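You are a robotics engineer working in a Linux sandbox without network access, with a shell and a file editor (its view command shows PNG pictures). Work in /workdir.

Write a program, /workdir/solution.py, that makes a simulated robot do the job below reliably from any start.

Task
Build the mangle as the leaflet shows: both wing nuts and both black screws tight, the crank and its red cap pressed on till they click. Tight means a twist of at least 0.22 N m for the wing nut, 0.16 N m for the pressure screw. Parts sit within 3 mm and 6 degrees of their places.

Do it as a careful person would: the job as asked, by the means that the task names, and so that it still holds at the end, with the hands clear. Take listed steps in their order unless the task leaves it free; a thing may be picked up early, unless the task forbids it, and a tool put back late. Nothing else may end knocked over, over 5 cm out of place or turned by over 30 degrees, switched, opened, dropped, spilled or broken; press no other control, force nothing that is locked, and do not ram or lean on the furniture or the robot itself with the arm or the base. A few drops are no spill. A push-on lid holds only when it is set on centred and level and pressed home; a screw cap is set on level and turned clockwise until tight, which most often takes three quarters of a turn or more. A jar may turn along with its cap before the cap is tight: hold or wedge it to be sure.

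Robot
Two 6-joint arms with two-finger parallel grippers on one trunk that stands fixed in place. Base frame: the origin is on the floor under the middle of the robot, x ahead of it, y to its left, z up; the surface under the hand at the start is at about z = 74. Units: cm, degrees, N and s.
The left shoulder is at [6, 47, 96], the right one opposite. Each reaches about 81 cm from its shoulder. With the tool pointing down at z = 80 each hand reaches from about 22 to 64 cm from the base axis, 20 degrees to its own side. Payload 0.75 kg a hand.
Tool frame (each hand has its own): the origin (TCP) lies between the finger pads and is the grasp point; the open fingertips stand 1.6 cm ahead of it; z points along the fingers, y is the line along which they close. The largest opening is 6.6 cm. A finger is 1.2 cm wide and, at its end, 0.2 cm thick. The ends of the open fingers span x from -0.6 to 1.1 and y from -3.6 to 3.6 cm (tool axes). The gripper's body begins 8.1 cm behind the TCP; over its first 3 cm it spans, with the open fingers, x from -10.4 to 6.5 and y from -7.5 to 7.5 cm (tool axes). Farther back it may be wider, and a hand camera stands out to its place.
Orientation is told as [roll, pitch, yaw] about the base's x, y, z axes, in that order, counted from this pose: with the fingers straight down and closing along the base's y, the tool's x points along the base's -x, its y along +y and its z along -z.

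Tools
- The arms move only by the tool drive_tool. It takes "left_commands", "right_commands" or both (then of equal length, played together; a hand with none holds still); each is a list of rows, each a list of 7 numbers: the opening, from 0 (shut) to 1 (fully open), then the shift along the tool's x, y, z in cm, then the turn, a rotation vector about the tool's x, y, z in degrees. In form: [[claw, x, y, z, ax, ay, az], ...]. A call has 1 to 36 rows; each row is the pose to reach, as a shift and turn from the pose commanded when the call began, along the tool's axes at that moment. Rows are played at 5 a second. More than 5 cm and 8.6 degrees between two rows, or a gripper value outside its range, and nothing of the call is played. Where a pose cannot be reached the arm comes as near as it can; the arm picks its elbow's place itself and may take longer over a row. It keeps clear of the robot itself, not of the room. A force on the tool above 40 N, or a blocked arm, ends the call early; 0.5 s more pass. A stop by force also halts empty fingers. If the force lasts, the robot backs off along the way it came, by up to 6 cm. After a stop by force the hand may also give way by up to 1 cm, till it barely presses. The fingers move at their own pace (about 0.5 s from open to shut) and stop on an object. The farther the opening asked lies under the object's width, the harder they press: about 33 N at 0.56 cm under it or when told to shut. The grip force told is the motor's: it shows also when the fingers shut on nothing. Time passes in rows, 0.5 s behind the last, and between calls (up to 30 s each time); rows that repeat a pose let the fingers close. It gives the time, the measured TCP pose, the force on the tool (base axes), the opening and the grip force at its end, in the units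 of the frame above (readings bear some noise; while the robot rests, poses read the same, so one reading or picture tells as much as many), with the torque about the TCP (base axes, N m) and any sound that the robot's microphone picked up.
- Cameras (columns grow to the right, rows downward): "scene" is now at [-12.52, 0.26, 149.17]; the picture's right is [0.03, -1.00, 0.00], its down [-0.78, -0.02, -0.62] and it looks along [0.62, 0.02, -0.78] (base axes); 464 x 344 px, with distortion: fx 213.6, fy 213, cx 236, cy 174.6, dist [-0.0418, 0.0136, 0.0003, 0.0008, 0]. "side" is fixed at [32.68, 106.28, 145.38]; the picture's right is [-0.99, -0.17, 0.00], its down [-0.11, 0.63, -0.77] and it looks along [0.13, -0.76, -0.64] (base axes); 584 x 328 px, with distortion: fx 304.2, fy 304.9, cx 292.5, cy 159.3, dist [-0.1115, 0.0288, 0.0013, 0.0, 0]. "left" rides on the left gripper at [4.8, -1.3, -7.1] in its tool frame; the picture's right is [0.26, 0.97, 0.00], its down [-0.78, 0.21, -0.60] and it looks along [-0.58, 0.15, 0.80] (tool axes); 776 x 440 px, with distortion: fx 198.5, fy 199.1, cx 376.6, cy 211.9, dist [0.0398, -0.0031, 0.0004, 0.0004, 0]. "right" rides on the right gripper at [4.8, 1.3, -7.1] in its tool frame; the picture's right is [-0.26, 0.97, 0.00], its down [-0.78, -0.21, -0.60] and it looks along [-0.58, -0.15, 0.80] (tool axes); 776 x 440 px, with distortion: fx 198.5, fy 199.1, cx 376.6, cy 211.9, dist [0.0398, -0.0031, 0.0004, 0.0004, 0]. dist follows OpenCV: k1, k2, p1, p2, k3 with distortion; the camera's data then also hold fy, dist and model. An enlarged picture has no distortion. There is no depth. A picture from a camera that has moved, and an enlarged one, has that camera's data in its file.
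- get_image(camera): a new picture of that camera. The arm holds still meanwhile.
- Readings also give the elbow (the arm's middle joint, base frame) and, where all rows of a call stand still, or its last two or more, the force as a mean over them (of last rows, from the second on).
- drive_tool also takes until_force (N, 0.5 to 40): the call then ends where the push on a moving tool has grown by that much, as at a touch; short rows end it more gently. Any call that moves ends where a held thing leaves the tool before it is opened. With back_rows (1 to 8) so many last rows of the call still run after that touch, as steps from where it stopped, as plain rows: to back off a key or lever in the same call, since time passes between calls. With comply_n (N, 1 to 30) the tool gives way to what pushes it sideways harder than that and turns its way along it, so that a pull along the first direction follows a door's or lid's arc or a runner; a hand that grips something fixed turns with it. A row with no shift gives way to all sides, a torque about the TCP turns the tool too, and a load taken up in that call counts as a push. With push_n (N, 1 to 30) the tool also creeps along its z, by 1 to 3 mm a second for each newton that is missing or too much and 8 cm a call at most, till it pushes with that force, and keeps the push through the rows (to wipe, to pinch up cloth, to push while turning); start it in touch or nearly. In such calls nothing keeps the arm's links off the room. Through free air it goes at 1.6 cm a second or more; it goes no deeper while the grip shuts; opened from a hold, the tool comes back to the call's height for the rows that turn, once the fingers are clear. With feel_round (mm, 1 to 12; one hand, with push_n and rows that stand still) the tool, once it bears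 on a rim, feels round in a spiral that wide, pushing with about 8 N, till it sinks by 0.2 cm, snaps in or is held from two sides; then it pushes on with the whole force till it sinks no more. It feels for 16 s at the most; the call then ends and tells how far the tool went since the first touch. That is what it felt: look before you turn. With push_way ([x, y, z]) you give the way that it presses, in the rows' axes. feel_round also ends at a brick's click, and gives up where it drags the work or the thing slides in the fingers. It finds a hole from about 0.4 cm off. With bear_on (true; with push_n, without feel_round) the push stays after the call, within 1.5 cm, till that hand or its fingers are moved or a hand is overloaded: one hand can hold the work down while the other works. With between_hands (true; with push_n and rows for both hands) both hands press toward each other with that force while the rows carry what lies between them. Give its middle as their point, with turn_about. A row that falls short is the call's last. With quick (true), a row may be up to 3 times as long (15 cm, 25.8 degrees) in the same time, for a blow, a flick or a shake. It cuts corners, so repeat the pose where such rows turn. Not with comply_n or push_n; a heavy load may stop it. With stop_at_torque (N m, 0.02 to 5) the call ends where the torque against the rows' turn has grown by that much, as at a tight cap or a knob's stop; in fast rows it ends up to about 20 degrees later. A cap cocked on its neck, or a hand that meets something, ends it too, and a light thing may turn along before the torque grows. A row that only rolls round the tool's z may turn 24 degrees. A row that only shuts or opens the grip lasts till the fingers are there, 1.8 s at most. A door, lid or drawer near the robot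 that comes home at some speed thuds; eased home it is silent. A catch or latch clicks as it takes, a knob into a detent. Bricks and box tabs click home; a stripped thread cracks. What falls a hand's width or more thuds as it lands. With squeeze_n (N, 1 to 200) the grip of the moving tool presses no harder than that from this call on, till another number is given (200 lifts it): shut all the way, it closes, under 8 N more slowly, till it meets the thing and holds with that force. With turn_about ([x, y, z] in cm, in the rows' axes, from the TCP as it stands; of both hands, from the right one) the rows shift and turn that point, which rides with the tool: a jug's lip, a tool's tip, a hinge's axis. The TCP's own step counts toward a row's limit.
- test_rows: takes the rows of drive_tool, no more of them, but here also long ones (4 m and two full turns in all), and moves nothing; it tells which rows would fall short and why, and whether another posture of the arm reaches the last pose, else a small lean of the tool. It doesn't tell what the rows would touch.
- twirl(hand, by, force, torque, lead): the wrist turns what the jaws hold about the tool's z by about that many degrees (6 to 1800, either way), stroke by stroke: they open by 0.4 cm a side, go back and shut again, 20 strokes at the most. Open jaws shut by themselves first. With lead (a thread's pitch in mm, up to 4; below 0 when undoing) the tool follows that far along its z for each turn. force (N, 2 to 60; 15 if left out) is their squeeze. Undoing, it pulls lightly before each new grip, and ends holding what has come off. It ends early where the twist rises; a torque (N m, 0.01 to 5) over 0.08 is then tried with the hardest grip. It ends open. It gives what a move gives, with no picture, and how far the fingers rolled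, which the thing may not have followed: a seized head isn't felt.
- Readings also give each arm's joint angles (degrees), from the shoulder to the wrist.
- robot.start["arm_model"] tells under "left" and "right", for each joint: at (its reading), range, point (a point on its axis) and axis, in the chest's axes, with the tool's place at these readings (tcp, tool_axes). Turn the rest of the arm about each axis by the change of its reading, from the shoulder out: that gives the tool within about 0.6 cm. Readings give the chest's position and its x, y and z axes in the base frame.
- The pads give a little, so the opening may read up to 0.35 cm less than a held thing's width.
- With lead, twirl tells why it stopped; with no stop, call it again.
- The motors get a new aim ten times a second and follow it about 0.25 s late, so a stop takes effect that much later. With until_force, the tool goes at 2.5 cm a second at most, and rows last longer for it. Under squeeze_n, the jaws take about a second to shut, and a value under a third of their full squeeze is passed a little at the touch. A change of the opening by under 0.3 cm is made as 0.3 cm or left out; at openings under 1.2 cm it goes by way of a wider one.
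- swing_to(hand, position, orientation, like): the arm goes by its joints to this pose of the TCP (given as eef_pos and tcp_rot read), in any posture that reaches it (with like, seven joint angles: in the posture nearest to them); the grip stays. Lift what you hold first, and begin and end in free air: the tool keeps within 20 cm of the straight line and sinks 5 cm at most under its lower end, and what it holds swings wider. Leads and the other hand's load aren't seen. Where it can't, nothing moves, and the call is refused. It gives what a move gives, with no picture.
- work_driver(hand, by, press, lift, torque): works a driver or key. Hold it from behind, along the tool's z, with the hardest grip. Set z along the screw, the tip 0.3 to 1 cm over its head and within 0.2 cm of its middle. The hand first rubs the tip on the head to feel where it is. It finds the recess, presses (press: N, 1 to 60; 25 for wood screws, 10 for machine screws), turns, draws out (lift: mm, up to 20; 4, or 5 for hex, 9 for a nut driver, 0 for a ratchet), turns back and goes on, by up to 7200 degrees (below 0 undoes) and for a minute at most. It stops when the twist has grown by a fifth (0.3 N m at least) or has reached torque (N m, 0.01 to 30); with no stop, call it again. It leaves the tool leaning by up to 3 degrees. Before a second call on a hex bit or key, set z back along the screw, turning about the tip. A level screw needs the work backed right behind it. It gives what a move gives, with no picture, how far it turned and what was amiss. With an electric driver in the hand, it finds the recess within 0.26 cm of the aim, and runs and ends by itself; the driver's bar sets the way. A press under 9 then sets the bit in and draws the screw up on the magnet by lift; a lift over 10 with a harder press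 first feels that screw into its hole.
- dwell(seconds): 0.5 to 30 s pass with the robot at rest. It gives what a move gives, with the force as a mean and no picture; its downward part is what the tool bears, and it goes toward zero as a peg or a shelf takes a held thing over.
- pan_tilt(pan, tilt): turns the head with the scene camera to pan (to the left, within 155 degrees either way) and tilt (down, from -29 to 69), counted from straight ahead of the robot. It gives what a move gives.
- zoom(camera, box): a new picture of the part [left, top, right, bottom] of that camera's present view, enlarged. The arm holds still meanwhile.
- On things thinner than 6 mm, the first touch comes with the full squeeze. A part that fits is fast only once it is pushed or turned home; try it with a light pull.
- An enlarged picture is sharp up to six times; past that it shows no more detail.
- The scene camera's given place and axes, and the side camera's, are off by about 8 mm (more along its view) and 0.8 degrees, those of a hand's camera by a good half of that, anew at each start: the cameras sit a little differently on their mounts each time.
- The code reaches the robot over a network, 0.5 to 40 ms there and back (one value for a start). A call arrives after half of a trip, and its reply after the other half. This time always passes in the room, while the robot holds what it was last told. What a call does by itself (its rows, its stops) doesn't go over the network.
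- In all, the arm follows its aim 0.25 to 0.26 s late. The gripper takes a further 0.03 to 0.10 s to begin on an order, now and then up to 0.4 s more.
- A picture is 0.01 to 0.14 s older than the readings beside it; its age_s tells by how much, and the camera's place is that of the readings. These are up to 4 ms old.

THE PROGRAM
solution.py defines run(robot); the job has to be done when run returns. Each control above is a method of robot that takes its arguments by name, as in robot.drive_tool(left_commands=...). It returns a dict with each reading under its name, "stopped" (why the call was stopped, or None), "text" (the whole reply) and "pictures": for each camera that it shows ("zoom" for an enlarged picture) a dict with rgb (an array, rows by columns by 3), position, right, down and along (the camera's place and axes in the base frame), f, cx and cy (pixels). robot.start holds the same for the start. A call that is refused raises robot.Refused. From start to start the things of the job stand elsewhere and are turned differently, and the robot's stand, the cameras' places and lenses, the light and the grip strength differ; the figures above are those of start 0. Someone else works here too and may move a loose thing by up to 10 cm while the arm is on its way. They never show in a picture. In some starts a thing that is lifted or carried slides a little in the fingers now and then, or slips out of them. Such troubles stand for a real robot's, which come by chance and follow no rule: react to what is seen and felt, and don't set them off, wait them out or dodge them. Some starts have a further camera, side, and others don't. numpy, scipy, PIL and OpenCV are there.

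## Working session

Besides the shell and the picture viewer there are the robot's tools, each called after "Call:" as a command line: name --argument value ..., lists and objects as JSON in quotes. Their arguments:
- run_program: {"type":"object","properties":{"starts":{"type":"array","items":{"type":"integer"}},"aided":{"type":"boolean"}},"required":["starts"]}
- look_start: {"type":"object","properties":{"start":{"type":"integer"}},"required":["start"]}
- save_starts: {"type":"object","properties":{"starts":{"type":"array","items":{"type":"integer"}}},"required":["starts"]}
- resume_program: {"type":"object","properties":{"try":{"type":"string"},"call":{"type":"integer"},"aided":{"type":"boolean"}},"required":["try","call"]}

Start 0 reads:
time: 0.0
left_eef_pos: [33.12, 12.25, 100.65]
left_tcp_rot: [1.0, 0.8, -0.2]
left_ft_force: [-0.2, 0.8, -0.1]
left_moment: [0.03, -0.01, -0.01]
left_opening: 6.6
left_finger_force: 0.1
left_joint angles: [52.0, 17.3, 0.0, 77.0, 0.0, 87.0, 51.7]
left_elbow: [14.99, 35.52, 122.91]
right_eef_pos: [33.86, -9.68, 103.08]
right_tcp_rot: [-1.1, 0.9, 0.4]
right_ft_force: [0.3, 0.9, 0.3]
right_moment: [0.02, -0.01, 0.0]
right_opening: 6.6
right_finger_force: 0.0
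right_joint angles: [53.2, 22.8, 0.0, 64.0, 0.1, 94.6, 52.8]
right_elbow: [16.2, -33.28, 121.39]
chest position: [0.01, -0.0, 96.0]
chest axes: [[1.0, 0.0, 0.0], [0.0, 1.0, 0.0], [0.0, 0.0, 1.0]]
head pan, tilt: [1.8, 51.7]
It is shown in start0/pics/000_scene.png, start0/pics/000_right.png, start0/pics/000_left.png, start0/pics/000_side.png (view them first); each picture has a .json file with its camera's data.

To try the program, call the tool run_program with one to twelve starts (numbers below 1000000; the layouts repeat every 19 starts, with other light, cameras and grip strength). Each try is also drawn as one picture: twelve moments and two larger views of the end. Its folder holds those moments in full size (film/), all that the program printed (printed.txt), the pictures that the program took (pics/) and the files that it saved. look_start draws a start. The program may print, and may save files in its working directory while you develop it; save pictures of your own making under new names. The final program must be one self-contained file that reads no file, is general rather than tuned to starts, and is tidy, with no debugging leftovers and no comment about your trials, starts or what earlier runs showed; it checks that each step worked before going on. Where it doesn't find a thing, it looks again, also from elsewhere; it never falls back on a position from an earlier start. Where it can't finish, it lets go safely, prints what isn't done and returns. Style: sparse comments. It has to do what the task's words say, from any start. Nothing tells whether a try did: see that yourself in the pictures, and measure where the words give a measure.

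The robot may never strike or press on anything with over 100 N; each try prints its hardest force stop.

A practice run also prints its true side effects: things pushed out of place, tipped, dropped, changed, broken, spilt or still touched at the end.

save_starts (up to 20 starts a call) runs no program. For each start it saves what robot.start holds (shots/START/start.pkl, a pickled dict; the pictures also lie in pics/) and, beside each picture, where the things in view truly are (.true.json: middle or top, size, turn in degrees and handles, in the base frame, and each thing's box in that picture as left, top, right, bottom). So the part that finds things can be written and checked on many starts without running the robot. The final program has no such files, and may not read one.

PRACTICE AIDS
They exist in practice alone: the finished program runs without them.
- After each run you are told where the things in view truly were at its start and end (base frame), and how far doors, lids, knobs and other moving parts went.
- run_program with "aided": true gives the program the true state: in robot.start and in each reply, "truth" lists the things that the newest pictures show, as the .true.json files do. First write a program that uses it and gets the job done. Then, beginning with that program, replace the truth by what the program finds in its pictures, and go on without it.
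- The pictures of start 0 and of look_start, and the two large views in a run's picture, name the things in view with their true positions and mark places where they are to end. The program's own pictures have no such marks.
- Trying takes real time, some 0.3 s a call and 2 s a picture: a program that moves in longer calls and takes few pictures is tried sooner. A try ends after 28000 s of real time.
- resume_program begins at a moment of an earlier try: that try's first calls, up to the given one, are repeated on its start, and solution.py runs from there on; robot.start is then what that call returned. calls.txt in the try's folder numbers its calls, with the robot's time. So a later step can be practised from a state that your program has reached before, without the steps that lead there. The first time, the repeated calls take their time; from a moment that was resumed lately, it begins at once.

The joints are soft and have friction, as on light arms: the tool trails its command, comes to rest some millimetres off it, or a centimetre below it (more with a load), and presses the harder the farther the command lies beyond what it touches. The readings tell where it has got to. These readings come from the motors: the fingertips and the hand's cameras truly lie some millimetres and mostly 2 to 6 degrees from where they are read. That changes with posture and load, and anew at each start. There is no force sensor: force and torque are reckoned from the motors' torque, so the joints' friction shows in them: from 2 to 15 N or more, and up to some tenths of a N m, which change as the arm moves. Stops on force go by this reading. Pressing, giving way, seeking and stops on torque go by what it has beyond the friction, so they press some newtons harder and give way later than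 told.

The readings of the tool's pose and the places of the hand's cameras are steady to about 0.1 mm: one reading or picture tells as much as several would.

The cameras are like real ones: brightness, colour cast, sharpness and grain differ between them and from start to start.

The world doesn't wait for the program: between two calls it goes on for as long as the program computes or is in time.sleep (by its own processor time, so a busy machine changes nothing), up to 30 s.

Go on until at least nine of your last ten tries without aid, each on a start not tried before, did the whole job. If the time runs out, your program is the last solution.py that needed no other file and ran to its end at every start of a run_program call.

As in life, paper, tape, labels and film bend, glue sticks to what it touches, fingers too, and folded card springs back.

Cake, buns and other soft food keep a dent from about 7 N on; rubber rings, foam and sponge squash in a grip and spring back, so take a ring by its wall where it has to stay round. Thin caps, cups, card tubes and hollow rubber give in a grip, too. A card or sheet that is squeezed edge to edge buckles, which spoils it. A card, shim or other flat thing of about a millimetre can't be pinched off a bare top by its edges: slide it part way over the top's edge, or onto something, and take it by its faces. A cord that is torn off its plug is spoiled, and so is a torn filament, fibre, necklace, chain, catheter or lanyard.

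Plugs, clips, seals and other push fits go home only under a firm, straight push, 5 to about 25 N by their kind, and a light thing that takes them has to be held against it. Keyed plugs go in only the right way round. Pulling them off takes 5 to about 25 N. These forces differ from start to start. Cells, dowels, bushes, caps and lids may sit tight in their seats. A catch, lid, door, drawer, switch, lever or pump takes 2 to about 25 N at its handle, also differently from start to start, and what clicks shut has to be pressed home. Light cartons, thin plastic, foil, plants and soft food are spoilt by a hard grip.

```bash
cd /workdir; ls -laR . | head -50; cat start0/pics/*.json; nproc; free -g
```

```text
.:
total 16
drwxr-xr-x  4 agent agent 4096 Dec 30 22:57 .
drwxr-xr-x 22 root  root  4096 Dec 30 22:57 ..
drwxr-xr-x  2 agent agent 4096 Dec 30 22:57 pics
drwxr-xr-x  3 agent agent 4096 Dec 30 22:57 start0

./pics:
total 8
drwxr-xr-x 2 agent agent 4096 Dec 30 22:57 .
drwxr-xr-x 4 agent agent 4096 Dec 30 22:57 ..

./start0:
total 12
drwxr-xr-x 3 agent agent 4096 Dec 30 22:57 .
drwxr-xr-x 4 agent agent 4096 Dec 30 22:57 ..
drwxr-xr-x 2 agent agent 4096 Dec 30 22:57 pics

./start0/pics:
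total 1420
drwxr-xr-x 2 agent agent   4096 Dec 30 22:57 .
drwxr-xr-x 3 agent agent   4096 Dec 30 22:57 ..
-rw-r--r-- 1 agent agent    273 Jan  1  1970 000_left.json
-rw-r--r-- 1 agent agent 451650 Jan  1  1970 000_left.png
-rw-r--r-- 1 agent agent    276 Jan  1  1970 000_right.json
-rw-r--r-- 1 agent agent 473739 Jan  1  1970 000_right.png
-rw-r--r-- 1 agent agent    271 Jan  1  1970 000_scene.json
-rw-r--r-- 1 agent agent 224116 Jan  1  1970 000_scene.png
-rw-r--r-- 1 agent agent    271 Jan  1  1970 000_side.json
-rw-r--r-- 1 agent agent 272153 Jan  1  1970 000_side.png
{"position": [28.33, 10.87, 107.83], "right": [-0.2531, 0.9673, 0.0215], "down": [0.7847, 0.1922, 0.5893], "along": [0.5659, 0.166, -0.8076], "f": 198.5, "cx": 376.6, "cy": 211.9, "fy": 199.1, "dist": [0.0398, -0.0031, 0.0004, 0.0004, 0], "model": "radial", "age_s": 0.051}{"position": [29.12, -8.38, 110.24], "right": [0.2476, 0.9686, -0.0214], "down": [0.7866, -0.1881, 0.5881], "along": [0.5656, -0.1625, -0.8085], "f": 198.5, "cx": 376.6, "cy": 211.9, "fy": 199.1, "dist": [0.0398, -0.0031, 0.0004, 0.0004, 0], "model": "radial", "age_s": 0.044}{"position": [-12.52, 0.26, 149.17], "right": [0.0312, -0.9995, 0.0], "down": [-0.784, -0.0245, -0.6203], "along": [0.62, 0.0193, -0.7844], "f": 213.6, "cx": 236.0, "cy": 174.6, "fy": 213.0, "dist": [-0.0418, 0.0136, 0.0003, 0.0008, 0], "model": "radial", "age_s": 0.016}{"position": [32.68, 106.28, 145.38], "right": [-0.9859, -0.1671, 0.0], "down": [-0.1074, 0.6338, -0.766], "along": [0.128, -0.7552, -0.6429], "f": 304.2, "cx": 292.5, "cy": 159.3, "fy": 304.9, "dist": [-0.1115, 0.0288, 0.0013, 0.0, 0], "model": "radial", "age_s": 0.063}2
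               total        used        free      shared  buff/cache   available
Mem:               3           0           3           0           0           3
Swap:              0           0           0
```

View /workdir/start0/pics/000_scene.png

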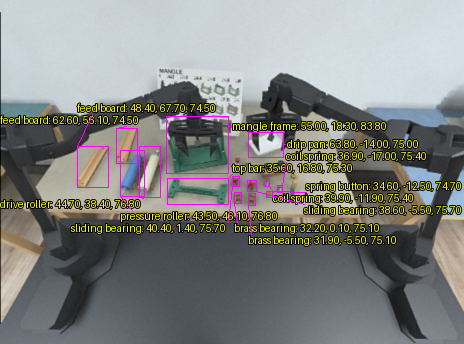

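View /workdir/start0/pics/000_right.png

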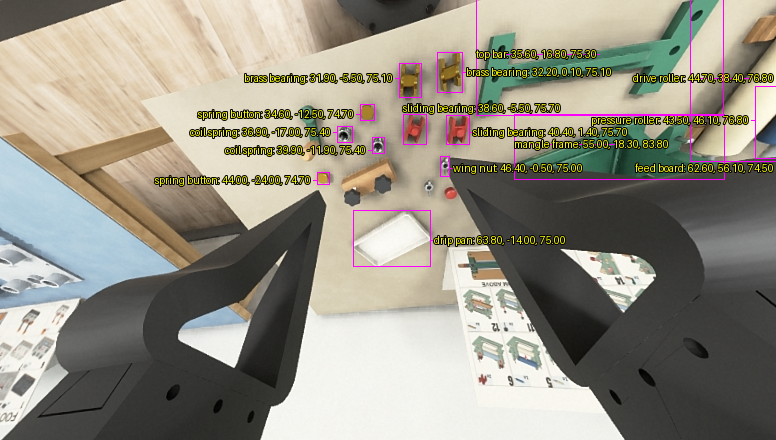

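View /workdir/start0/pics/000_left.png

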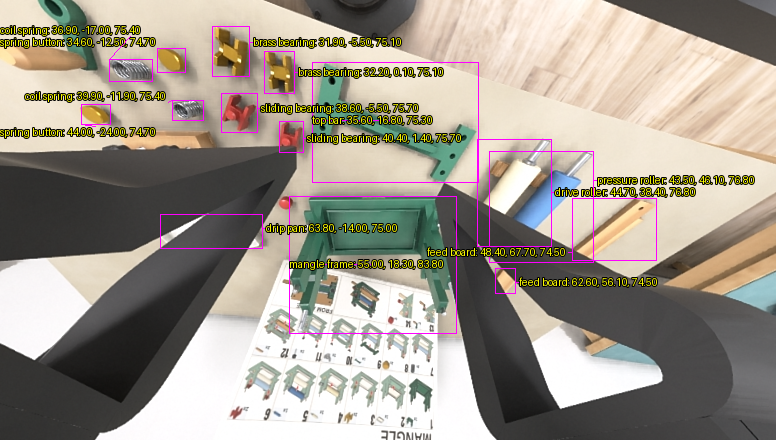

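View /workdir/start0/pics/000_side.png

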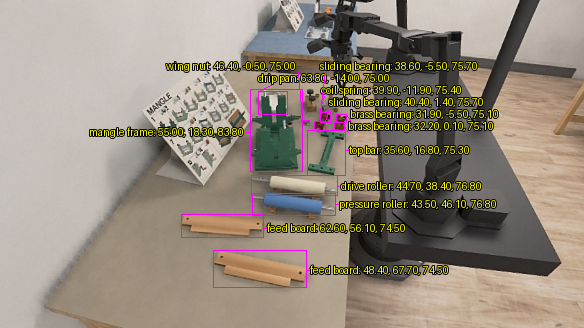

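Call:
save_starts --starts '[0,1,2,3,4,5,6,7,8,9,10,11,12,13,14,15,16,17,18]'

```text
shots/0: start.pkl, pics/000_scene.true.json, pics/000_right.true.json, pics/000_left.true.json, pics/000_side.true.json
shots/1: start.pkl, pics/000_scene.true.json, pics/000_right.true.json, pics/000_left.true.json, pics/000_side.true.json
shots/2: start.pkl, pics/000_scene.true.json, pics/000_right.true.json, pics/000_left.true.json, pics/000_side.true.json
shots/3: start.pkl, pics/000_scene.true.json, pics/000_right.true.json, pics/000_left.true.json, pics/000_side.true.json
shots/4: start.pkl, pics/000_scene.true.json, pics/000_right.true.json, pics/000_left.true.json, pics/000_side.true.json
shots/5: start.pkl, pics/000_scene.true.json, pics/000_right.true.json, pics/000_left.true.json, pics/000_side.true.json
shots/6: start.pkl, pics/000_scene.true.json, pics/000_right.true.json, pics/000_left.true.json, pics/000_side.true.json
shots/7: start.pkl, pics/000_scene.true.json, pics/000_right.true.json, pics/000_left.true.json, pics/000_side.true.json
shots/8: start.pkl, pics/000_scene.true.json, pics/000_right.true.json, pics/000_left.true.json, pics/000_side.true.json
shots/9: start.pkl, pics/000_scene.true.json, pics/000_right.true.json, pics/000_left.true.json, pics/000_side.true.json
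shots/10: start.pkl, pics/000_scene.true.json, pics/000_right.true.json, pics/000_left.true.json, pics/000_side.true.json
shots/11: start.pkl, pics/000_scene.true.json, pics/000_right.true.json, pics/000_left.true.json, pics/000_side.true.json
shots/12: start.pkl, pics/000_scene.true.json, pics/000_right.true.json, pics/000_left.true.json, pics/000_side.true.json
shots/13: start.pkl, pics/000_scene.true.json, pics/000_right.true.json, pics/000_left.true.json, pics/000_side.true.json
shots/14: start.pkl, pics/000_scene.true.json, pics/000_right.true.json, pics/000_left.true.json, pics/000_side.true.json
shots/15: start.pkl, pics/000_scene.true.json, pics/000_right.true.json, pics/000_left.true.json, pics/000_side.true.json
shots/16: start.pkl, pics/000_scene.true.json, pics/000_right.true.json, pics/000_left.true.json, pics/000_side.true.json
shots/17: start.pkl, pics/000_scene.true.json, pics/000_right.true.json, pics/000_left.true.json, pics/000_side.true.json
shots/18: start.pkl, pics/000_scene.true.json, pics/000_right.true.json, pics/000_left.true.json, pics/000_side.true.json
```

```bash
cd /workdir; cat > solution.py <<'E'
import numpy as np
from PIL import Image
def run(robot):
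    s=robot.start
    for k,v in s.items():
        if k not in('pictures',): print(k, v)
    r=robot.zoom(camera='scene',box=[150,55,260,135])
    print(r['text'])
    print({k:v for k,v in r['pictures']['zoom'].items() if k!='rgb'}, r['pictures']['zoom']['rgb'].shape)
    r=robot.zoom(camera='left',box=[220,250,450,440])
    print({k:v for k,v in r['pictures']['zoom'].items() if k!='rgb'}, r['pictures']['zoom']['rgb'].shape)
    r=robot.zoom(camera='side',box=[130,60,260,195])
    r=robot.zoom(camera='right',box=[290,40,480,220])
E
python3 -c "import cv2,scipy,numpy,sys;print(cv2.__version__,scipy.__version__,numpy.__version__,sys.version)"; pip list 2>/dev/null | head -50; which gcc g++ cc
```

```text
4.12.0 1.16.1 2.3.5 3.13.15 (main, Aug  5 2026, 12:25:43) [GCC 15.3.0]which: no gcc in (/usr/local/sbin:/usr/local/bin:/usr/sbin:/usr/bin:/sbin:/bin)
which: no g++ in (/usr/local/sbin:/usr/local/bin:/usr/sbin:/usr/bin:/sbin:/bin)
which: no cc in (/usr/local/sbin:/usr/local/bin:/usr/sbin:/usr/bin:/sbin:/bin)
```

Call:
run_program --starts '[0]' --aided true

```text
start 0: the program ran to its end; ended at 0 s after 4 calls; force stops 0; side effects: none; picture: runs/002_start0/film.png
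truly, at the start (base frame, cm): mangle frame middle [55.0, 18.3, 83.8], turned -76.0 degrees; drip pan middle [63.8, -14.0, 75.0], turned -63.0 degrees; drive roller middle [44.7, 38.4, 76.8], turned -92.0 degrees; pressure roller middle [43.5, 46.1, 76.8], turned -92.0 degrees; top bar middle [35.6, 16.8, 75.3], turned -96.0 degrees; brass bearing middle [32.2, 0.1, 75.1], turned -85.0 degrees; sliding bearing middle [40.4, 1.4, 75.7], turned -98.0 degrees; coil spring middle [39.9, -11.9, 75.4], turned -96.0 degrees; spring button middle [34.6, -12.5, 74.7], turned -92.0 degrees; feed board middle [62.6, 56.1, 74.5], turned 6.0 degrees; brass bearing middle [31.9, -5.5, 75.1], turned -104.0 degrees; sliding bearing middle [38.6, -5.5, 75.7], turned -114.0 degrees; coil spring middle [36.9, -17.0, 75.4], turned -90.0 degrees; spring button middle [44.0, -24.0, 74.7], turned -64.0 degrees; feed board middle [48.4, 67.7, 74.5], turned -2.0 degrees; wing nut middle [46.4, -0.5, 75.0], turned -2.0 degrees
truly, at the end (base frame, cm): mangle frame middle [55.0, 18.3, 83.8], turned -76.0 degrees; drip pan middle [63.8, -14.0, 75.0], turned -63.0 degrees; drive roller middle [44.7, 38.4, 76.8], turned -92.0 degrees; pressure roller middle [43.5, 46.1, 76.8], turned -92.0 degrees; top bar middle [35.6, 16.8, 75.3], turned -96.0 degrees; brass bearing middle [32.2, 0.1, 75.1], turned -85.0 degrees; sliding bearing middle [40.4, 1.4, 75.7], turned -98.0 degrees; coil spring middle [39.9, -11.9, 75.4], turned -96.0 degrees; spring button middle [34.6, -12.5, 74.7], turned -92.0 degrees; feed board middle [62.6, 56.1, 74.5], turned 6.0 degrees; brass bearing middle [31.9, -5.5, 75.1], turned -104.0 degrees; sliding bearing middle [38.6, -5.5, 75.7], turned -114.0 degrees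; coil spring middle [36.9, -17.0, 75.4], turned -90.0 degrees; spring button middle [44.0, -24.0, 74.7], turned -64.0 degrees; feed board middle [48.4, 67.7, 74.5], turned -2.0 degrees; wing nut middle [46.4, -0.5, 75.0], turned -2.0 degrees
4.0, 77.4]}, {'name': 'coil spring', 'centre': [36.9, -17.0, 75.4], 'size': [2.0, 1.9, 2.8], 'yaw': -90.0, 'tilt': 0, 'foot_top_z': [74.0, 76.8]}, {'name': 'spring button', 'centre': [44.0, -24.0, 74.7], 'size': [2.2, 2.2, 1.5], 'yaw': -64.0, 'tilt': 0, 'foot_top_z': [74.0, 75.5]}, {'name': 'feed board', 'centre': [48.4, 67.7, 74.5], 'size': [23.6, 5.8, 1.0], 'yaw': -2.0, 'tilt': 0, 'foot_top_z': [74.0, 75.0]}, {'name': 'wing nut', 'centre': [46.4, -0.5, 75.0], 'size': [3.4, 1.6, 2.0], 'yaw': -2.0, 'tilt': 0, 'foot_top_z': [74.0, 76.0]}]
arm_model {'left': {'at': [52.01, 17.31, 0.0, 77.0, 0.04, 87.02, 51.74], 'range': [[-175.0, 175.0], [-104.0, 70.0], [0.0, 0.0], [2.0, 178.0], [-175.0, 175.0], [-105.0, 126.0], [-175.0, 175.0]], 'point': [[6.0, 47.0, -4.8], [6.0, 47.0, 0.0], [6.0, 47.0, 0.0], [15.0, 35.48, 26.87], [27.27, 19.77, 25.36], [33.41, 11.91, 24.61], [33.25, 12.09, 14.14]], 'axis': [[0.0, 0.0, -1.0], [0.7881, 0.6156, 0.0], [0.0, 0.0, 0.0], [0.7881, 0.6156, 0.0], [-0.6138, 0.7859, 0.0752], [0.7881, 0.6156, -0.0008], [0.0149, -0.0179, 0.9997]], 'slides': [False, False, False, False, False, False, False], 'tcp': [33.12, 12.26, 4.64], 'tool_axes': [[-0.9999, 0.0037, 0.0142], [0.0039, 0.9998, 0.0178], [-0.0141, 0.0179, -0.9997]]}, 'right': {'at': [53.23, 22.78, 0.0, 64.0, 0.1, 94.64, 52.78], 'range': [[-175.0, 175.0], [-104.0, 70.0], [0.0, 0.0], [2.0, 178.0], [-175.0, 175.0], [-105.0, 126.0], [-175.0, 175.0]], 'point': [[6.0, -47.0, -4.81], [6.0, -47.0, 0.0], [6.0, -47.0, 0.0], [16.24, -33.3, 25.35], [28.19, -17.3, 26.48], [34.17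, -9.3, 27.04], [34.0, -9.5, 16.57]], 'axis': [[0.0, 0.0, 1.0], [-0.8011, 0.5985, 0.0], [0.0, 0.0, 0.0], [-0.8011, 0.5985, 0.0], [0.5976, 0.7998, 0.0562], [-0.8012, 0.5985, 0.0018], [-0.0162, -0.0187, -0.9997]], 'slides': [False, False, False, False, False, False, False], 'tcp': [33.85, -9.68, 7.07], 'tool_axes': [[-0.9999, -0.0071, 0.0156], [-0.0074, 0.9998, -0.0186], [-0.0154, -0.0187, -0.9997]]}}
4.15 times; it has an f, cx and cy of its own
{'position': array([-12.52,   0.26, 149.17]), 'right': array([ 0.0312, -0.9995,  0.    ]), 'down': array([-0.784 , -0.0245, -0.6203]), 'along': array([ 0.62  ,  0.0193, -0.7844]), 'f': 885.5, 'cx': 363.4, 'cy': 509.6, 'age_s': 0.046} (348, 464, 3)
{'position': array([ 28.33,  10.87, 107.83]), 'right': array([-0.2531,  0.9673,  0.0215]), 'down': array([0.7847, 0.1922, 0.5893]), 'along': array([ 0.5659,  0.166 , -0.8076]), 'f': 487.1, 'cx': 486.3, 'cy': -91.0, 'age_s': 0.025} (443, 776, 3)
```

```bash
cd /workdir; ls -R runs | head -50; head -c 5000 runs/002_start0/printed.txt; cat runs/002_start0/calls.txt
```

```text
runs:
002_start0

runs/002_start0:
calls.txt
film
film.png
pics
printed.txt
solution.py

runs/002_start0/film:
00_0s.png
01_0s.png
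02_0s.png
03_0s.png
04_0s.png
05_0s.png
06_0s.png
07_0s.png
08_0s.png
09_0s.png
10_0s.png
11_0s.png

runs/002_start0/pics:
000_left.json
000_left.png
000_right.json
000_right.png
000_scene.json
000_scene.png
000_side.json
000_side.png
001_zoom.json
001_zoom.png
002_zoom.json
002_zoom.png
003_zoom.json
003_zoom.png
004_zoom.json
004_zoom.png
stopped None
text time: 0.0
left_eef_pos: [33.12, 12.25, 100.65]
left_tcp_rot: [1.0, 0.8, -0.2]
left_ft_force: [-0.2, 0.8, -0.1]
left_moment: [0.03, -0.01, -0.01]
left_opening: 6.6
left_finger_force: 0.1
left_joint angles: [52.0, 17.3, 0.0, 77.0, 0.0, 87.0, 51.7]
left_elbow: [14.99, 35.52, 122.91]
right_eef_pos: [33.86, -9.68, 103.08]
right_tcp_rot: [-1.1, 0.9, 0.4]
right_ft_force: [0.3, 0.9, 0.3]
right_moment: [0.02, -0.01, 0.0]
right_opening: 6.6
right_finger_force: 0.0
right_joint angles: [53.2, 22.8, 0.0, 64.0, 0.1, 94.6, 52.8]
right_elbow: [16.2, -33.28, 121.39]
chest position: [0.01, -0.0, 96.0]
chest axes: [[1.0, 0.0, 0.0], [0.0, 1.0, 0.0], [0.0, 0.0, 1.0]]
head pan, tilt: [1.8, 51.7]
time 0.0
left_eef_pos [33.12, 12.25, 100.65]
left_tcp_rot [1.0, 0.8, -0.2]
left_ft_force [-0.2, 0.8, -0.1]
left_moment [0.03, -0.01, -0.01]
left_opening 6.6
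left_finger_force 0.1
left_joint angles [52.0, 17.3, 0.0, 77.0, 0.0, 87.0, 51.7]
left_elbow [14.99, 35.52, 122.91]
right_eef_pos [33.86, -9.68, 103.08]
right_tcp_rot [-1.1, 0.9, 0.4]
right_ft_force [0.3, 0.9, 0.3]
right_moment [0.02, -0.01, 0.0]
right_opening 6.6
right_finger_force 0.0
right_joint angles [53.2, 22.8, 0.0, 64.0, 0.1, 94.6, 52.8]
right_elbow [16.2, -33.28, 121.39]
chest position [0.01, -0.0, 96.0]
chest axes [[1.0, 0.0, 0.0], [0.0, 1.0, 0.0], [0.0, 0.0, 1.0]]
head pan, tilt [1.8, 51.7]
truth [{'name': 'mangle frame', 'centre': [55.0, 18.3, 83.8], 'size': [24.4, 17.2, 19.6], 'yaw': -76.0, 'tilt': 0, 'foot_top_z': [74.0, 93.6]}, {'name': 'drip pan', 'centre': [63.8, -14.0, 75.0], 'size': [17.0, 10.0, 2.0], 'yaw': -63.0, 'tilt': 0, 'foot_top_z': [74.0, 76.0]}, {'name': 'drive roller', 'centre': [44.7, 38.4, 76.8], 'size': [4.0, 4.0, 27.7], 'yaw': -92.0, 'tilt': 90, 'foot_top_z': [74.6, 78.9]}, {'name': 'pressure roller', 'centre': [43.5, 46.1, 76.8], 'size': [4.0, 4.0, 24.8], 'yaw': -92.0, 'tilt': 90, 'foot_top_z': [74.6, 78.9]}, {'name': 'top bar', 'centre': [35.6, 16.8, 75.3], 'size': [23.6, 9.2, 2.6], 'yaw': -96.0, 'tilt': 0, 'foot_top_z': [74.0, 76.6]}, {'name': 'brass bearing', 'centre': [32.2, 0.1, 75.1], 'size': [2.4, 3.8, 2.2], 'yaw': -85.0, 'tilt': 0, 'foot_top_z': [74.0, 76.2]}, {'name': 'sliding bearing', 'centre': [40.4, 1.4, 75.7], 'size': [2.4, 3.8, 3.4], 'yaw': -98.0, 'tilt': 0, 'foot_top_z': [74.0, 77.4]}, {'name': 'coil spring', 'centre': [39.9, -11.9, 75.4], 'size': [2.0, 1.9, 2.8], 'yaw': -96.0, 'tilt': 0, 'foot_top_z': [74.0, 76.8]}, {'name': 'spring button', 'centre': [34.6, -12.5, 74.7], 'size': [2.2, 2.2, 1.5], 'yaw': -92.0, 'tilt': 0, 'foot_top_z': [74.0, 75.5]}, {'name': 'feed board', 'centre': [62.6, 56.1, 74.5], 'size': [23.6, 5.8,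 1.0], 'yaw': 6.0, 'tilt': 0, 'foot_top_z': [74.0, 75.0]}, {'name': 'brass bearing', 'centre': [31.9, -5.5, 75.1], 'size': [2.4, 3.8, 2.2], 'yaw': -104.0, 'tilt': 0, 'foot_top_z': [74.0, 76.2]}, {'name': 'sliding bearing', 'centre': [38.6, -5.5, 75.7], 'size': [2.4, 3.8, 3.4], 'yaw': -114.0, 'tilt': 0, 'foot_top_z': [74.0, 77.4]}, {'name': 'coil spring', 'centre': [36.9, -17.0, 75.4], 'size': [2.0, 1.9, 2.8], 'yaw': -90.0, 'tilt': 0, 'foot_top_z': [74.0, 76.8]}, {'name': 'spring button', 'centre': [44.0, -24.0, 74.7], 'size': [2.2, 2.2, 1.5], 'yaw': -64.0, 'tilt': 0, 'foot_top_z': [74.0, 75.5]}, {'name': 'feed board', 'centre': [48.4, 67.7, 74.5], 'size': [23.6, 5.8, 1.0], 'yaw': -2.0, 'tilt': 0, 'foot_top_z': [74.0, 75.0]}, {'name': 'wing nut', 'centre': [46.4, -0.5, 75.0], 'size': [3.4, 1.6, 2.0], 'yaw': -2.0, 'tilt': 0, 'foot_top_z': [74.0, 76.0]}]
arm_model {'left': {'at': [52.01, 17.31, 0.0, 77.0, 0.04, 87.02, 51.74], 'range': [[-175.0, 175.0], [-104.0, 70.0], [0.0, 0.0], [2.0, 178.0], [-175.0, 175.0], [-105.0, 126.0], [-175.0, 175.0]], 'point': [[6.0, 47.0, -4.8], [6.0, 47.0, 0.0], [6.0, 47.0, 0.0], [15.0, 35.48, 26.87], [27.27, 19.77, 25.36], [33.41, 11.91, 24.61], [33.25, 12.09, 14.14]], 'axis': [[0.0, 0.0, -1.0], [0.7881, 0.6156, 0.0], [0.0, 0.0, 0.0], [0.7881, 0.6156, 0.0], [-0.6138, 0.7859, 0.0752], [0.7881, 0.6156, -0.0008], [0.0149, -0.0179, 0.9997]], 'slides': [False, False, False, False, False, False, False], 'tcp': [33.12, 12.26, 4.64], 'tool_axes': [[-0.9999, 0.0037, 0.0142], [0.0039, 0.9998, 0.0178], [-0.0141, 0.0179, -0.9997]]}, 'right': {'at': [53.23, 22.78, 0.0, 64.0, 0.1, 94.64, 52.78], 'range': [[-175.0, 175.0], [-104.0, 70.0], [0.0, 0.0], [2.0, 178.0], [-175.0, 175.0], [-105.0, 126.0], [-175.0, 175.0]], 'point': [[6.0, -47.0, -4.81], [6.0, -47.0,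 0.0], [6.0, -47.0, 0.0], [16.24, -33.3, 25.35], [28.19, -17.3, 26.48], [34.17, -9.3, 27.04], [34.0, -9.5, 16.57]], 'axis': [[0.0, 0.0, 1.0], [-0.8011, 0.5985, 0.0], [0.0, 0.0, 0.0], [-0.8011, 0.5985, 0.0], [0.5976, 0.7998, 0.0562], [-0.8012, 0.5985, 0.0018], [-0.0162, -0.0187, -0.9997]], 'slides': [False, False, False, False, False, False, False], 'tcp': [33.85, -9.68, 7.07], 'tool_axes': [[-0.9999, -0.0071, 0.0156], [-0.0074, 0.9998, -0.0186], [-0.0154, -0.0187, -0.9997]]}}
4.15 times; it has an f, cx and cy of its own
{'position': ar1 0.0 s zoom
2 0.0 s zoom
3 0.1 s zoom
4 0.1 s zoom
```

```bash
cd /workdir; python3 -c "
import json
for c in ['scene','right','left','side']:
    d=json.load(open(f'shots/0/pics/000_{c}.true.json'))
    print(c, type(d), len(d))
    if c=='scene': print(d)
"
```

```text
scene <class 'dict'> 2
{'time_s': 0.0, 'things': [{'name': 'mangle frame', 'centre': [55.0, 18.3, 83.8], 'size': [24.4, 17.2, 19.6], 'yaw': -76.0, 'tilt': 0, 'foot_top_z': [74.0, 93.6], 'box': [166, 116, 228, 173]}, {'name': 'drip pan', 'centre': [63.8, -14.0, 75.0], 'size': [17.0, 10.0, 2.0], 'yaw': -63.0, 'tilt': 0, 'foot_top_z': [74.0, 76.0], 'box': [248, 132, 283, 157]}, {'name': 'drive roller', 'centre': [44.7, 38.4, 76.8], 'size': [4.0, 4.0, 27.7], 'yaw': -92.0, 'tilt': 90, 'foot_top_z': [74.6, 78.9], 'box': [139, 146, 160, 197]}, {'name': 'pressure roller', 'centre': [43.5, 46.1, 76.8], 'size': [4.0, 4.0, 24.8], 'yaw': -92.0, 'tilt': 90, 'foot_top_z': [74.6, 78.9], 'box': [120, 150, 144, 196]}, {'name': 'top bar', 'centre': [35.6, 16.8, 75.3], 'size': [23.6, 9.2, 2.6], 'yaw': -96.0, 'tilt': 0, 'foot_top_z': [74.0, 76.6], 'box': [167, 178, 228, 204]}, {'name': 'brass bearing', 'centre': [32.2, 0.1, 75.1], 'size': [2.4, 3.8, 2.2], 'yaw': -85.0, 'tilt': 0, 'foot_top_z':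 [74.0, 76.2], 'box': [234, 192, 241, 203]}, {'name': 'sliding bearing', 'centre': [40.4, 1.4, 75.7], 'size': [2.4, 3.8, 3.4], 'yaw': -98.0, 'tilt': 0, 'foot_top_z': [74.0, 77.4], 'box': [232, 176, 239, 186]}, {'name': 'coil spring', 'centre': [39.9, -11.9, 75.4], 'size': [2.0, 1.9, 2.8], 'yaw': -96.0, 'tilt': 0, 'foot_top_z': [74.0, 76.8], 'box': [264, 179, 269, 186]}, {'name': 'spring button', 'centre': [34.6, -12.5, 74.7], 'size': [2.2, 2.2, 1.5], 'yaw': -92.0, 'tilt': 0, 'foot_top_z': [74.0, 75.5], 'box': [266, 191, 272, 197]}, {'name': 'feed board', 'centre': [62.6, 56.1, 74.5], 'size': [23.6, 5.8, 1.0], 'yaw': 6.0, 'tilt': 0, 'foot_top_z': [74.0, 75.0], 'box': [116, 128, 137, 163]}, {'name': 'brass bearing', 'centre': [31.9, -5.5, 75.1], 'size': [2.4, 3.8, 2.2], 'yaw': -104.0, 'tilt': 0, 'foot_top_z': [74.0, 76.2], 'box': [248, 193, 255, 205]}, {'name': 'sliding bearing', 'centre': [38.6, -5.5, 75.7], 'size': [2.4, 3.8, 3.4], 'yaw': -114.0, 'tilt': 0, 'foot_top_z': [74.0, 77.4], 'box': [247, 180, 256, 191]}, {'name': 'coil spring', 'centre': [36.9, -17.0, 75.4], 'size': [2.0, 1.9, 2.8], 'yaw': -90.0, 'tilt': 0, 'foot_top_z': [74.0, 76.8], 'box': [277, 185, 282, 192]}, {'name': 'spring button', 'centre': [44.0, -24.0, 74.7], 'size': [2.2, 2.2, 1.5], 'yaw': -64.0, 'tilt': 0, 'foot_top_z': [74.0, 75.5]}, {'name': 'feed board', 'centre': [48.4, 67.7, 74.5], 'size': [23.6, 5.8, 1.0], 'yaw': -2.0, 'tilt': 0, 'foot_top_z': [74.0, 75.0], 'box': [77, 146, 108, 187]}, {'name': 'wing nut', 'centre': [46.4, -0.5, 75.0], 'size': [3.4, 1.6, 2.0], 'yaw': -2.0, 'tilt': 0, 'foot_top_z': [74.0, 76.0]}]}
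right <class 'dict'> 2
left <class 'dict'> 2
side <class 'dict'> 2
```

View /workdir/runs/002_start0/pics/002_zoom.png

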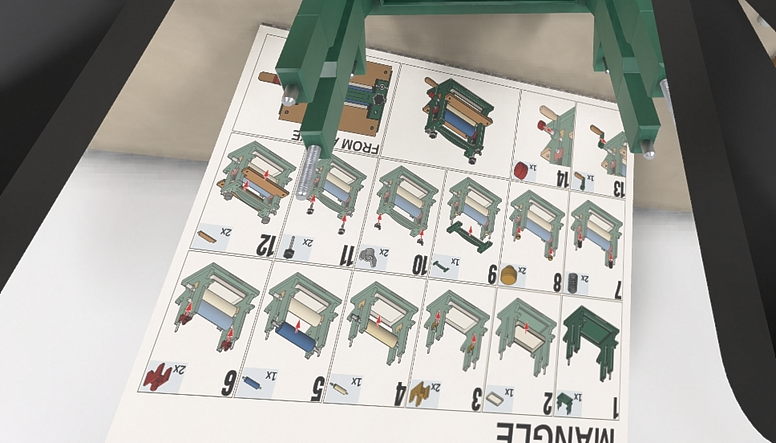

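View /workdir/runs/002_start0/pics/004_zoom.png

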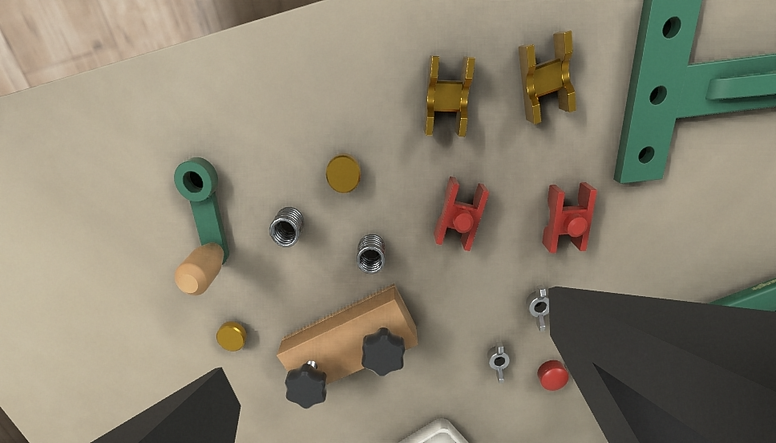

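View /workdir/runs/002_start0/film.png

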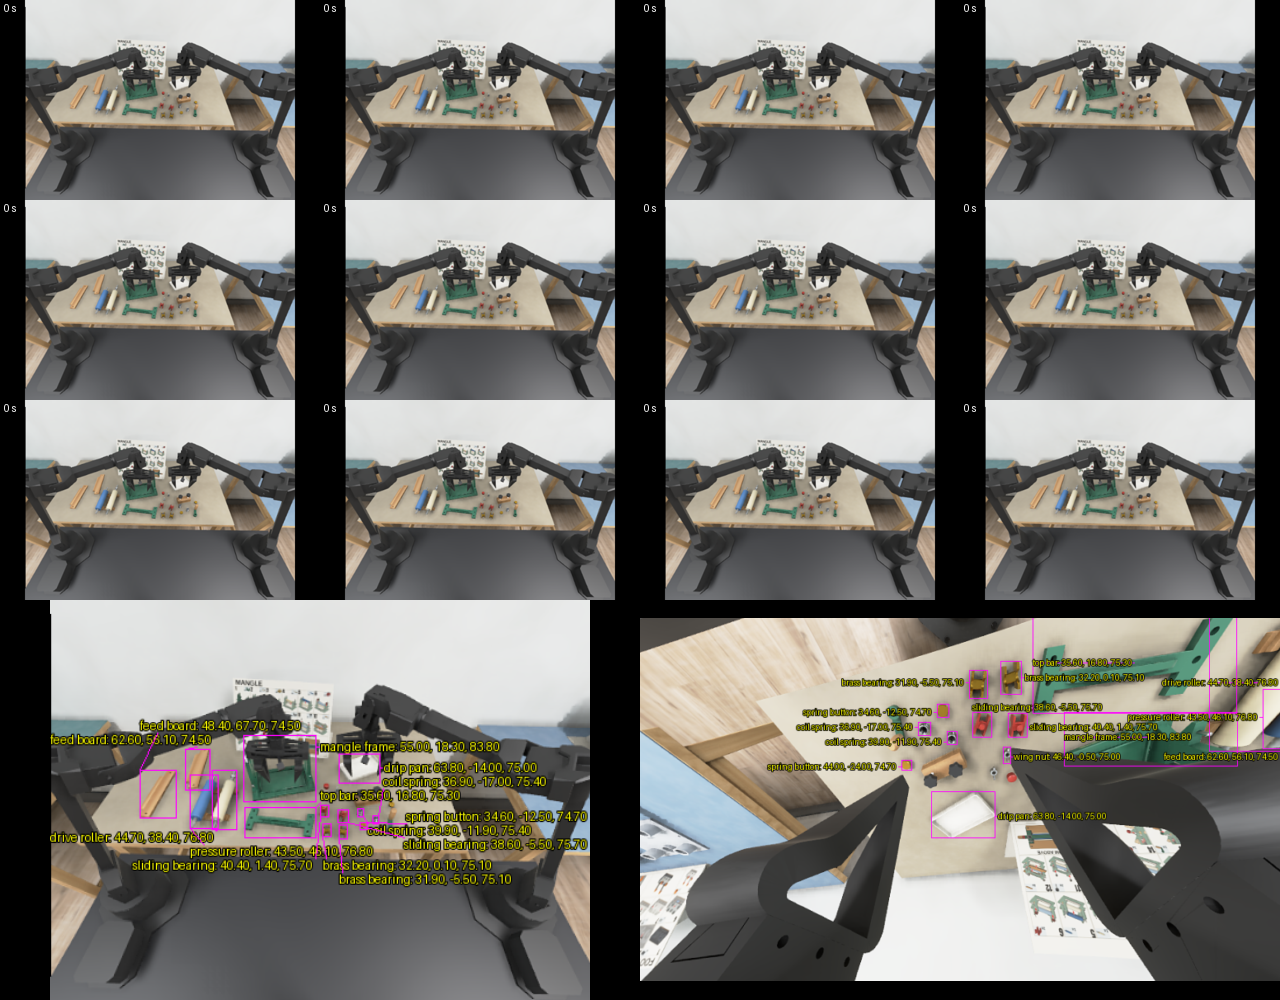

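```bash
cd /workdir; cat > solution.py <<'E'
import numpy as np
from PIL import Image
def run(robot):
    c=[0,0,0,0,0,0]
    rows=[[1,-1.0*i,0.5*i,0,0,0,0] for i in range(1,13)]
    r=robot.drive_tool(left_commands=rows)
    print(r['text'])
    r=robot.get_image(camera='left')
    print(r['text'])
    print(r.keys())
    for b in ([200,220,470,440],):
        r=robot.zoom(camera='left',box=b)
E
python3 - <<'E'
import pickle,numpy as np
from PIL import Image
ims=[]
for i in range(19):
    s=pickle.load(open(f'/workdir/shots/{i}/start.pkl','rb'))
    ims.append(s['pictures']['scene']['rgb'][70:250,40:424])
    print(i,list(s['pictures']),s['left_eef_pos'],s['right_eef_pos'],s['chest position'],s['pictures']['scene']['position'],s['pictures']['scene']['rgb'].shape,s['pictures']['left']['rgb'].shape,s['pictures']['left']['f'])
ims.append(ims[0]*0)
Image.fromarray(np.vstack([np.hstack(ims[4*j:4*j+4]) for j in range(5)])).save('/workdir/pics/lay.png')
print(s.keys(), s['pictures']['left'].keys())
E
```

```text
0 ['scene', 'right', 'left', 'side'] [33.12, 12.25, 100.65] [33.86, -9.68, 103.08] [0.01, -0.0, 96.0] [-12.52   0.26 149.17] (344, 464, 3) (440, 776, 3) 198.5
1 ['scene', 'right', 'left', 'side'] [31.21, 16.81, 109.83] [32.01, -14.88, 100.97] [0.0, -0.02, 96.01] [-12.64   1.06 149.09] (344, 464, 3) (440, 776, 3) 198.5
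2 ['scene', 'right', 'left', 'side'] [41.64, 26.43, 103.03] [33.57, -10.86, 104.44] [-0.01, 0.01, 95.99] [-11.86   1.9  150.46] (344, 464, 3) (440, 776, 3) 198.5
3 ['scene', 'right', 'left', 'side'] [32.92, 12.69, 98.24] [30.64, -17.62, 106.77] [0.01, -0.01, 96.0] [-13.54   1.67 148.21] (344, 464, 3) (440, 776, 3) 198.5
4 ['scene', 'right', 'left', 'side'] [38.06, 17.19, 98.21] [27.48, -8.97, 105.63] [0.0, 0.0, 95.99] [-12.92   3.06 149.39] (344, 464, 3) (440, 776, 3) 198.5
5 ['scene', 'right', 'left', 'side'] [32.89, 12.85, 101.78] [36.54, -26.44, 106.21] [-0.0, 0.0, 96.01] [-11.67  -0.3  150.44] (344, 464, 3) (440, 776, 3) 198.5
6 ['scene', 'right', 'left', 'side'] [26.15, 12.63, 109.09] [33.33, -11.57, 100.87] [-0.0, 0.0, 95.99] [-12.74   3.25 149.75] (344, 464, 3) (440, 776, 3) 198.5
7 ['scene', 'right', 'left', 'side'] [33.23, 11.96, 100.51] [34.23, -24.0, 109.92] [0.01, -0.0, 95.99] [-12.16   0.27 149.65] (344, 464, 3) (440, 776, 3) 198.5
8 ['scene', 'right', 'left', 'side'] [30.43, 18.14, 106.86] [34.7, -5.57, 101.03] [0.01, 0.01, 96.0] [-12.41   2.56 149.62] (344, 464, 3) (440, 776, 3) 198.5
9 ['scene', 'right', 'left', 'side'] [32.97, 25.75, 107.35] [35.05, -2.42, 100.96] [0.01, -0.0, 96.01] [-12.3    2.95 150.21] (344, 464, 3) (440, 776, 3) 198.5
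10 ['scene', 'right', 'left', 'side'] [36.26, 20.74, 105.01] [37.61, -18.08, 100.5] [0.02, -0.01, 96.01] [-11.35   0.61 151.09] (344, 464, 3) (440, 776, 3) 198.5
11 ['scene', 'right', 'left', 'side'] [33.22, 34.95, 104.03] [35.09, -0.64, 98.01] [0.0, 0.01, 96.01] [-12.96   3.37 149.51] (344, 464, 3) (440, 776, 3) 198.5
12 ['scene', 'right', 'left', 'side'] [33.98, 9.68, 98.21] [41.51, -31.56, 106.93] [0.01, -0.0, 95.99] [-11.82   1.12 149.42] (344, 464, 3) (440, 776, 3) 198.5
13 ['scene', 'right', 'left', 'side'] [32.76, 13.31, 100.35] [32.8, -13.0, 98.24] [-0.0, 0.02, 95.99] [-12.07   1.27 149.92] (344, 464, 3) (440, 776, 3) 198.5
14 ['scene', 'right', 'left', 'side'] [41.36, 33.25, 107.54] [35.06, -1.87, 98.03] [0.02, 0.0, 96.0] [-12.23   1.61 149.77] (344, 464, 3) (440, 776, 3) 198.5
15 ['scene', 'right', 'left', 'side'] [38.96, 30.33, 107.8] [34.95, -3.0, 98.07] [0.01, -0.02, 96.01] [-12.09   1.48 149.94] (344, 464, 3) (440, 776, 3) 198.5
16 ['scene', 'right', 'left', 'side'] [29.92, 18.91, 108.13] [33.66, -10.42, 98.21] [-0.02, 0.0, 96.01] [-12.73   2.09 149.22] (344, 464, 3) (440, 776, 3) 198.5
17 ['scene', 'right', 'left', 'side'] [38.86, 44.83, 104.09] [28.59, 2.09, 98.03] [-0.02, 0.0, 95.99] [-13.1    2.22 148.67] (344, 464, 3) (440, 776, 3) 198.5
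18 ['scene', 'right', 'left', 'side'] [38.06, 17.23, 98.26] [27.28, -9.52, 105.67] [0.01, 0.0, 96.0] [-12.24   1.42 149.69] (344, 464, 3) (440, 776, 3) 198.5
dict_keys(['stopped', 'text', 'time', 'left_eef_pos', 'left_tcp_rot', 'left_ft_force', 'left_moment', 'left_opening', 'left_finger_force', 'left_joint angles', 'left_elbow', 'right_eef_pos', 'right_tcp_rot', 'right_ft_force', 'right_moment', 'right_opening', 'right_finger_force', 'right_joint angles', 'right_elbow', 'chest position', 'chest axes', 'head pan, tilt', 'pictures', 'arm_model']) dict_keys(['position', 'right', 'down', 'along', 'f', 'cx', 'cy', 'fy', 'dist', 'model', 'age_s', 'rgb'])
```

View /workdir/pics/lay.png

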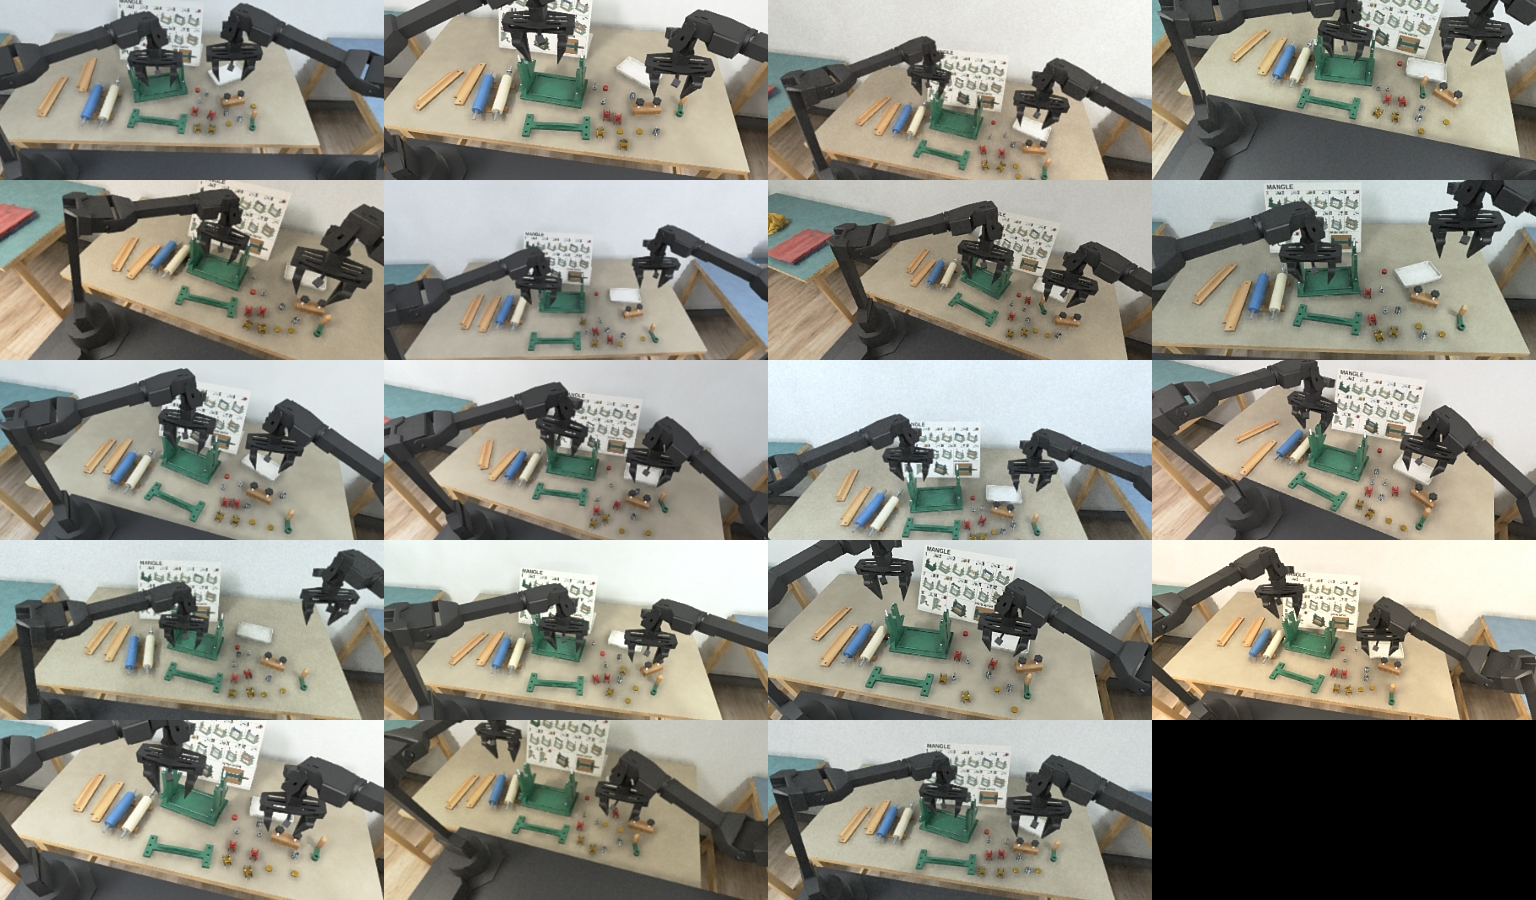

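Call:
run_program --starts '[0]'

```text
start 0: the program ran to its end; ended at 3 s after 3 calls; force stops 0; side effects: none; picture: runs/003_start0/film.png
truly, at the start (base frame, cm): mangle frame middle [55.0, 18.3, 83.8], turned -76.0 degrees; drip pan middle [63.8, -14.0, 75.0], turned -63.0 degrees; drive roller middle [44.7, 38.4, 76.8], turned -92.0 degrees; pressure roller middle [43.5, 46.1, 76.8], turned -92.0 degrees; top bar middle [35.6, 16.8, 75.3], turned -96.0 degrees; brass bearing middle [32.2, 0.1, 75.1], turned -85.0 degrees; sliding bearing middle [40.4, 1.4, 75.7], turned -98.0 degrees; coil spring middle [39.9, -11.9, 75.4], turned -96.0 degrees; spring button middle [34.6, -12.5, 74.7], turned -92.0 degrees; feed board middle [62.6, 56.1, 74.5], turned 6.0 degrees; brass bearing middle [31.9, -5.5, 75.1], turned -104.0 degrees; sliding bearing middle [38.6, -5.5, 75.7], turned -114.0 degrees; coil spring middle [36.9, -17.0, 75.4], turned -90.0 degrees; spring button middle [44.0, -24.0, 74.7], turned -64.0 degrees; feed board middle [48.4, 67.7, 74.5], turned -2.0 degrees; wing nut middle [46.4, -0.5, 75.0], turned -2.0 degrees
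truly, at the end (base frame, cm): mangle frame middle [55.0, 18.3, 83.8], turned -76.0 degrees; drip pan middle [63.8, -14.0, 75.0], turned -63.0 degrees; drive roller middle [44.7, 38.4, 76.8], turned -92.0 degrees; pressure roller middle [43.5, 46.1, 76.8], turned -92.0 degrees; top bar middle [35.6, 16.8, 75.3], turned -96.0 degrees; brass bearing middle [32.2, 0.1, 75.1], turned -85.0 degrees; sliding bearing middle [40.4, 1.4, 75.7], turned -98.0 degrees; coil spring middle [39.9, -11.9, 75.4], turned -96.0 degrees; spring button middle [34.6, -12.5, 74.7], turned -92.0 degrees; feed board middle [62.6, 56.1, 74.5], turned 6.0 degrees; brass bearing middle [31.9, -5.5, 75.1], turned -104.0 degrees; sliding bearing middle [38.6, -5.5, 75.7], turned -114.0 degrees; coil spring middle [36.9, -17.0, 75.4], turned -90.0 degrees; spring button middle [44.0, -24.0, 74.7], turned -64.0 degrees; feed board middle [48.4, 67.7, 74.5], turned -2.0 degrees; wing nut middle [46.4, -0.5, 75.0], turned -2.0 degrees
time: 2.9
left_eef_pos: [44.84, 18.2, 100.55]
left_tcp_rot: [0.9, 1.0, -0.2]
left_ft_force: [-3.3, 3.0, -1.1]
left_moment: [0.03, -0.03, 0.05]
left_opening: 6.6
left_finger_force: 0.1
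left_joint angles: [36.6, 26.8, 0.0, 62.4, -0.1, 92.2, 36.3]
left_elbow: [21.1, 35.8, 120.09]
right_eef_pos: [33.86, -9.68, 103.08]
right_tcp_rot: [-1.1, 0.9, 0.4]
right_ft_force: [-0.4, -0.9, -0.3]
right_moment: [0.03, 0.03, 0.03]
right_opening: 6.6
right_finger_force: 0.0
right_joint angles: [53.2, 22.8, 0.0, 64.0, 0.1, 94.6, 52.8]
right_elbow: [16.2, -33.28, 121.39]
left joints allow a turn about the tool's z of: [210.0, -130.0]
chest position: [0.01, -0.0, 96.0]
chest axes: [[1.0, 0.0, 0.0], [0.0, 1.0, 0.0], [0.0, 0.0, 1.0]]
head pan, tilt: [1.8, 51.7]
taken
dict_keys(['stopped', 'text', 'taken', 'pictures'])
```

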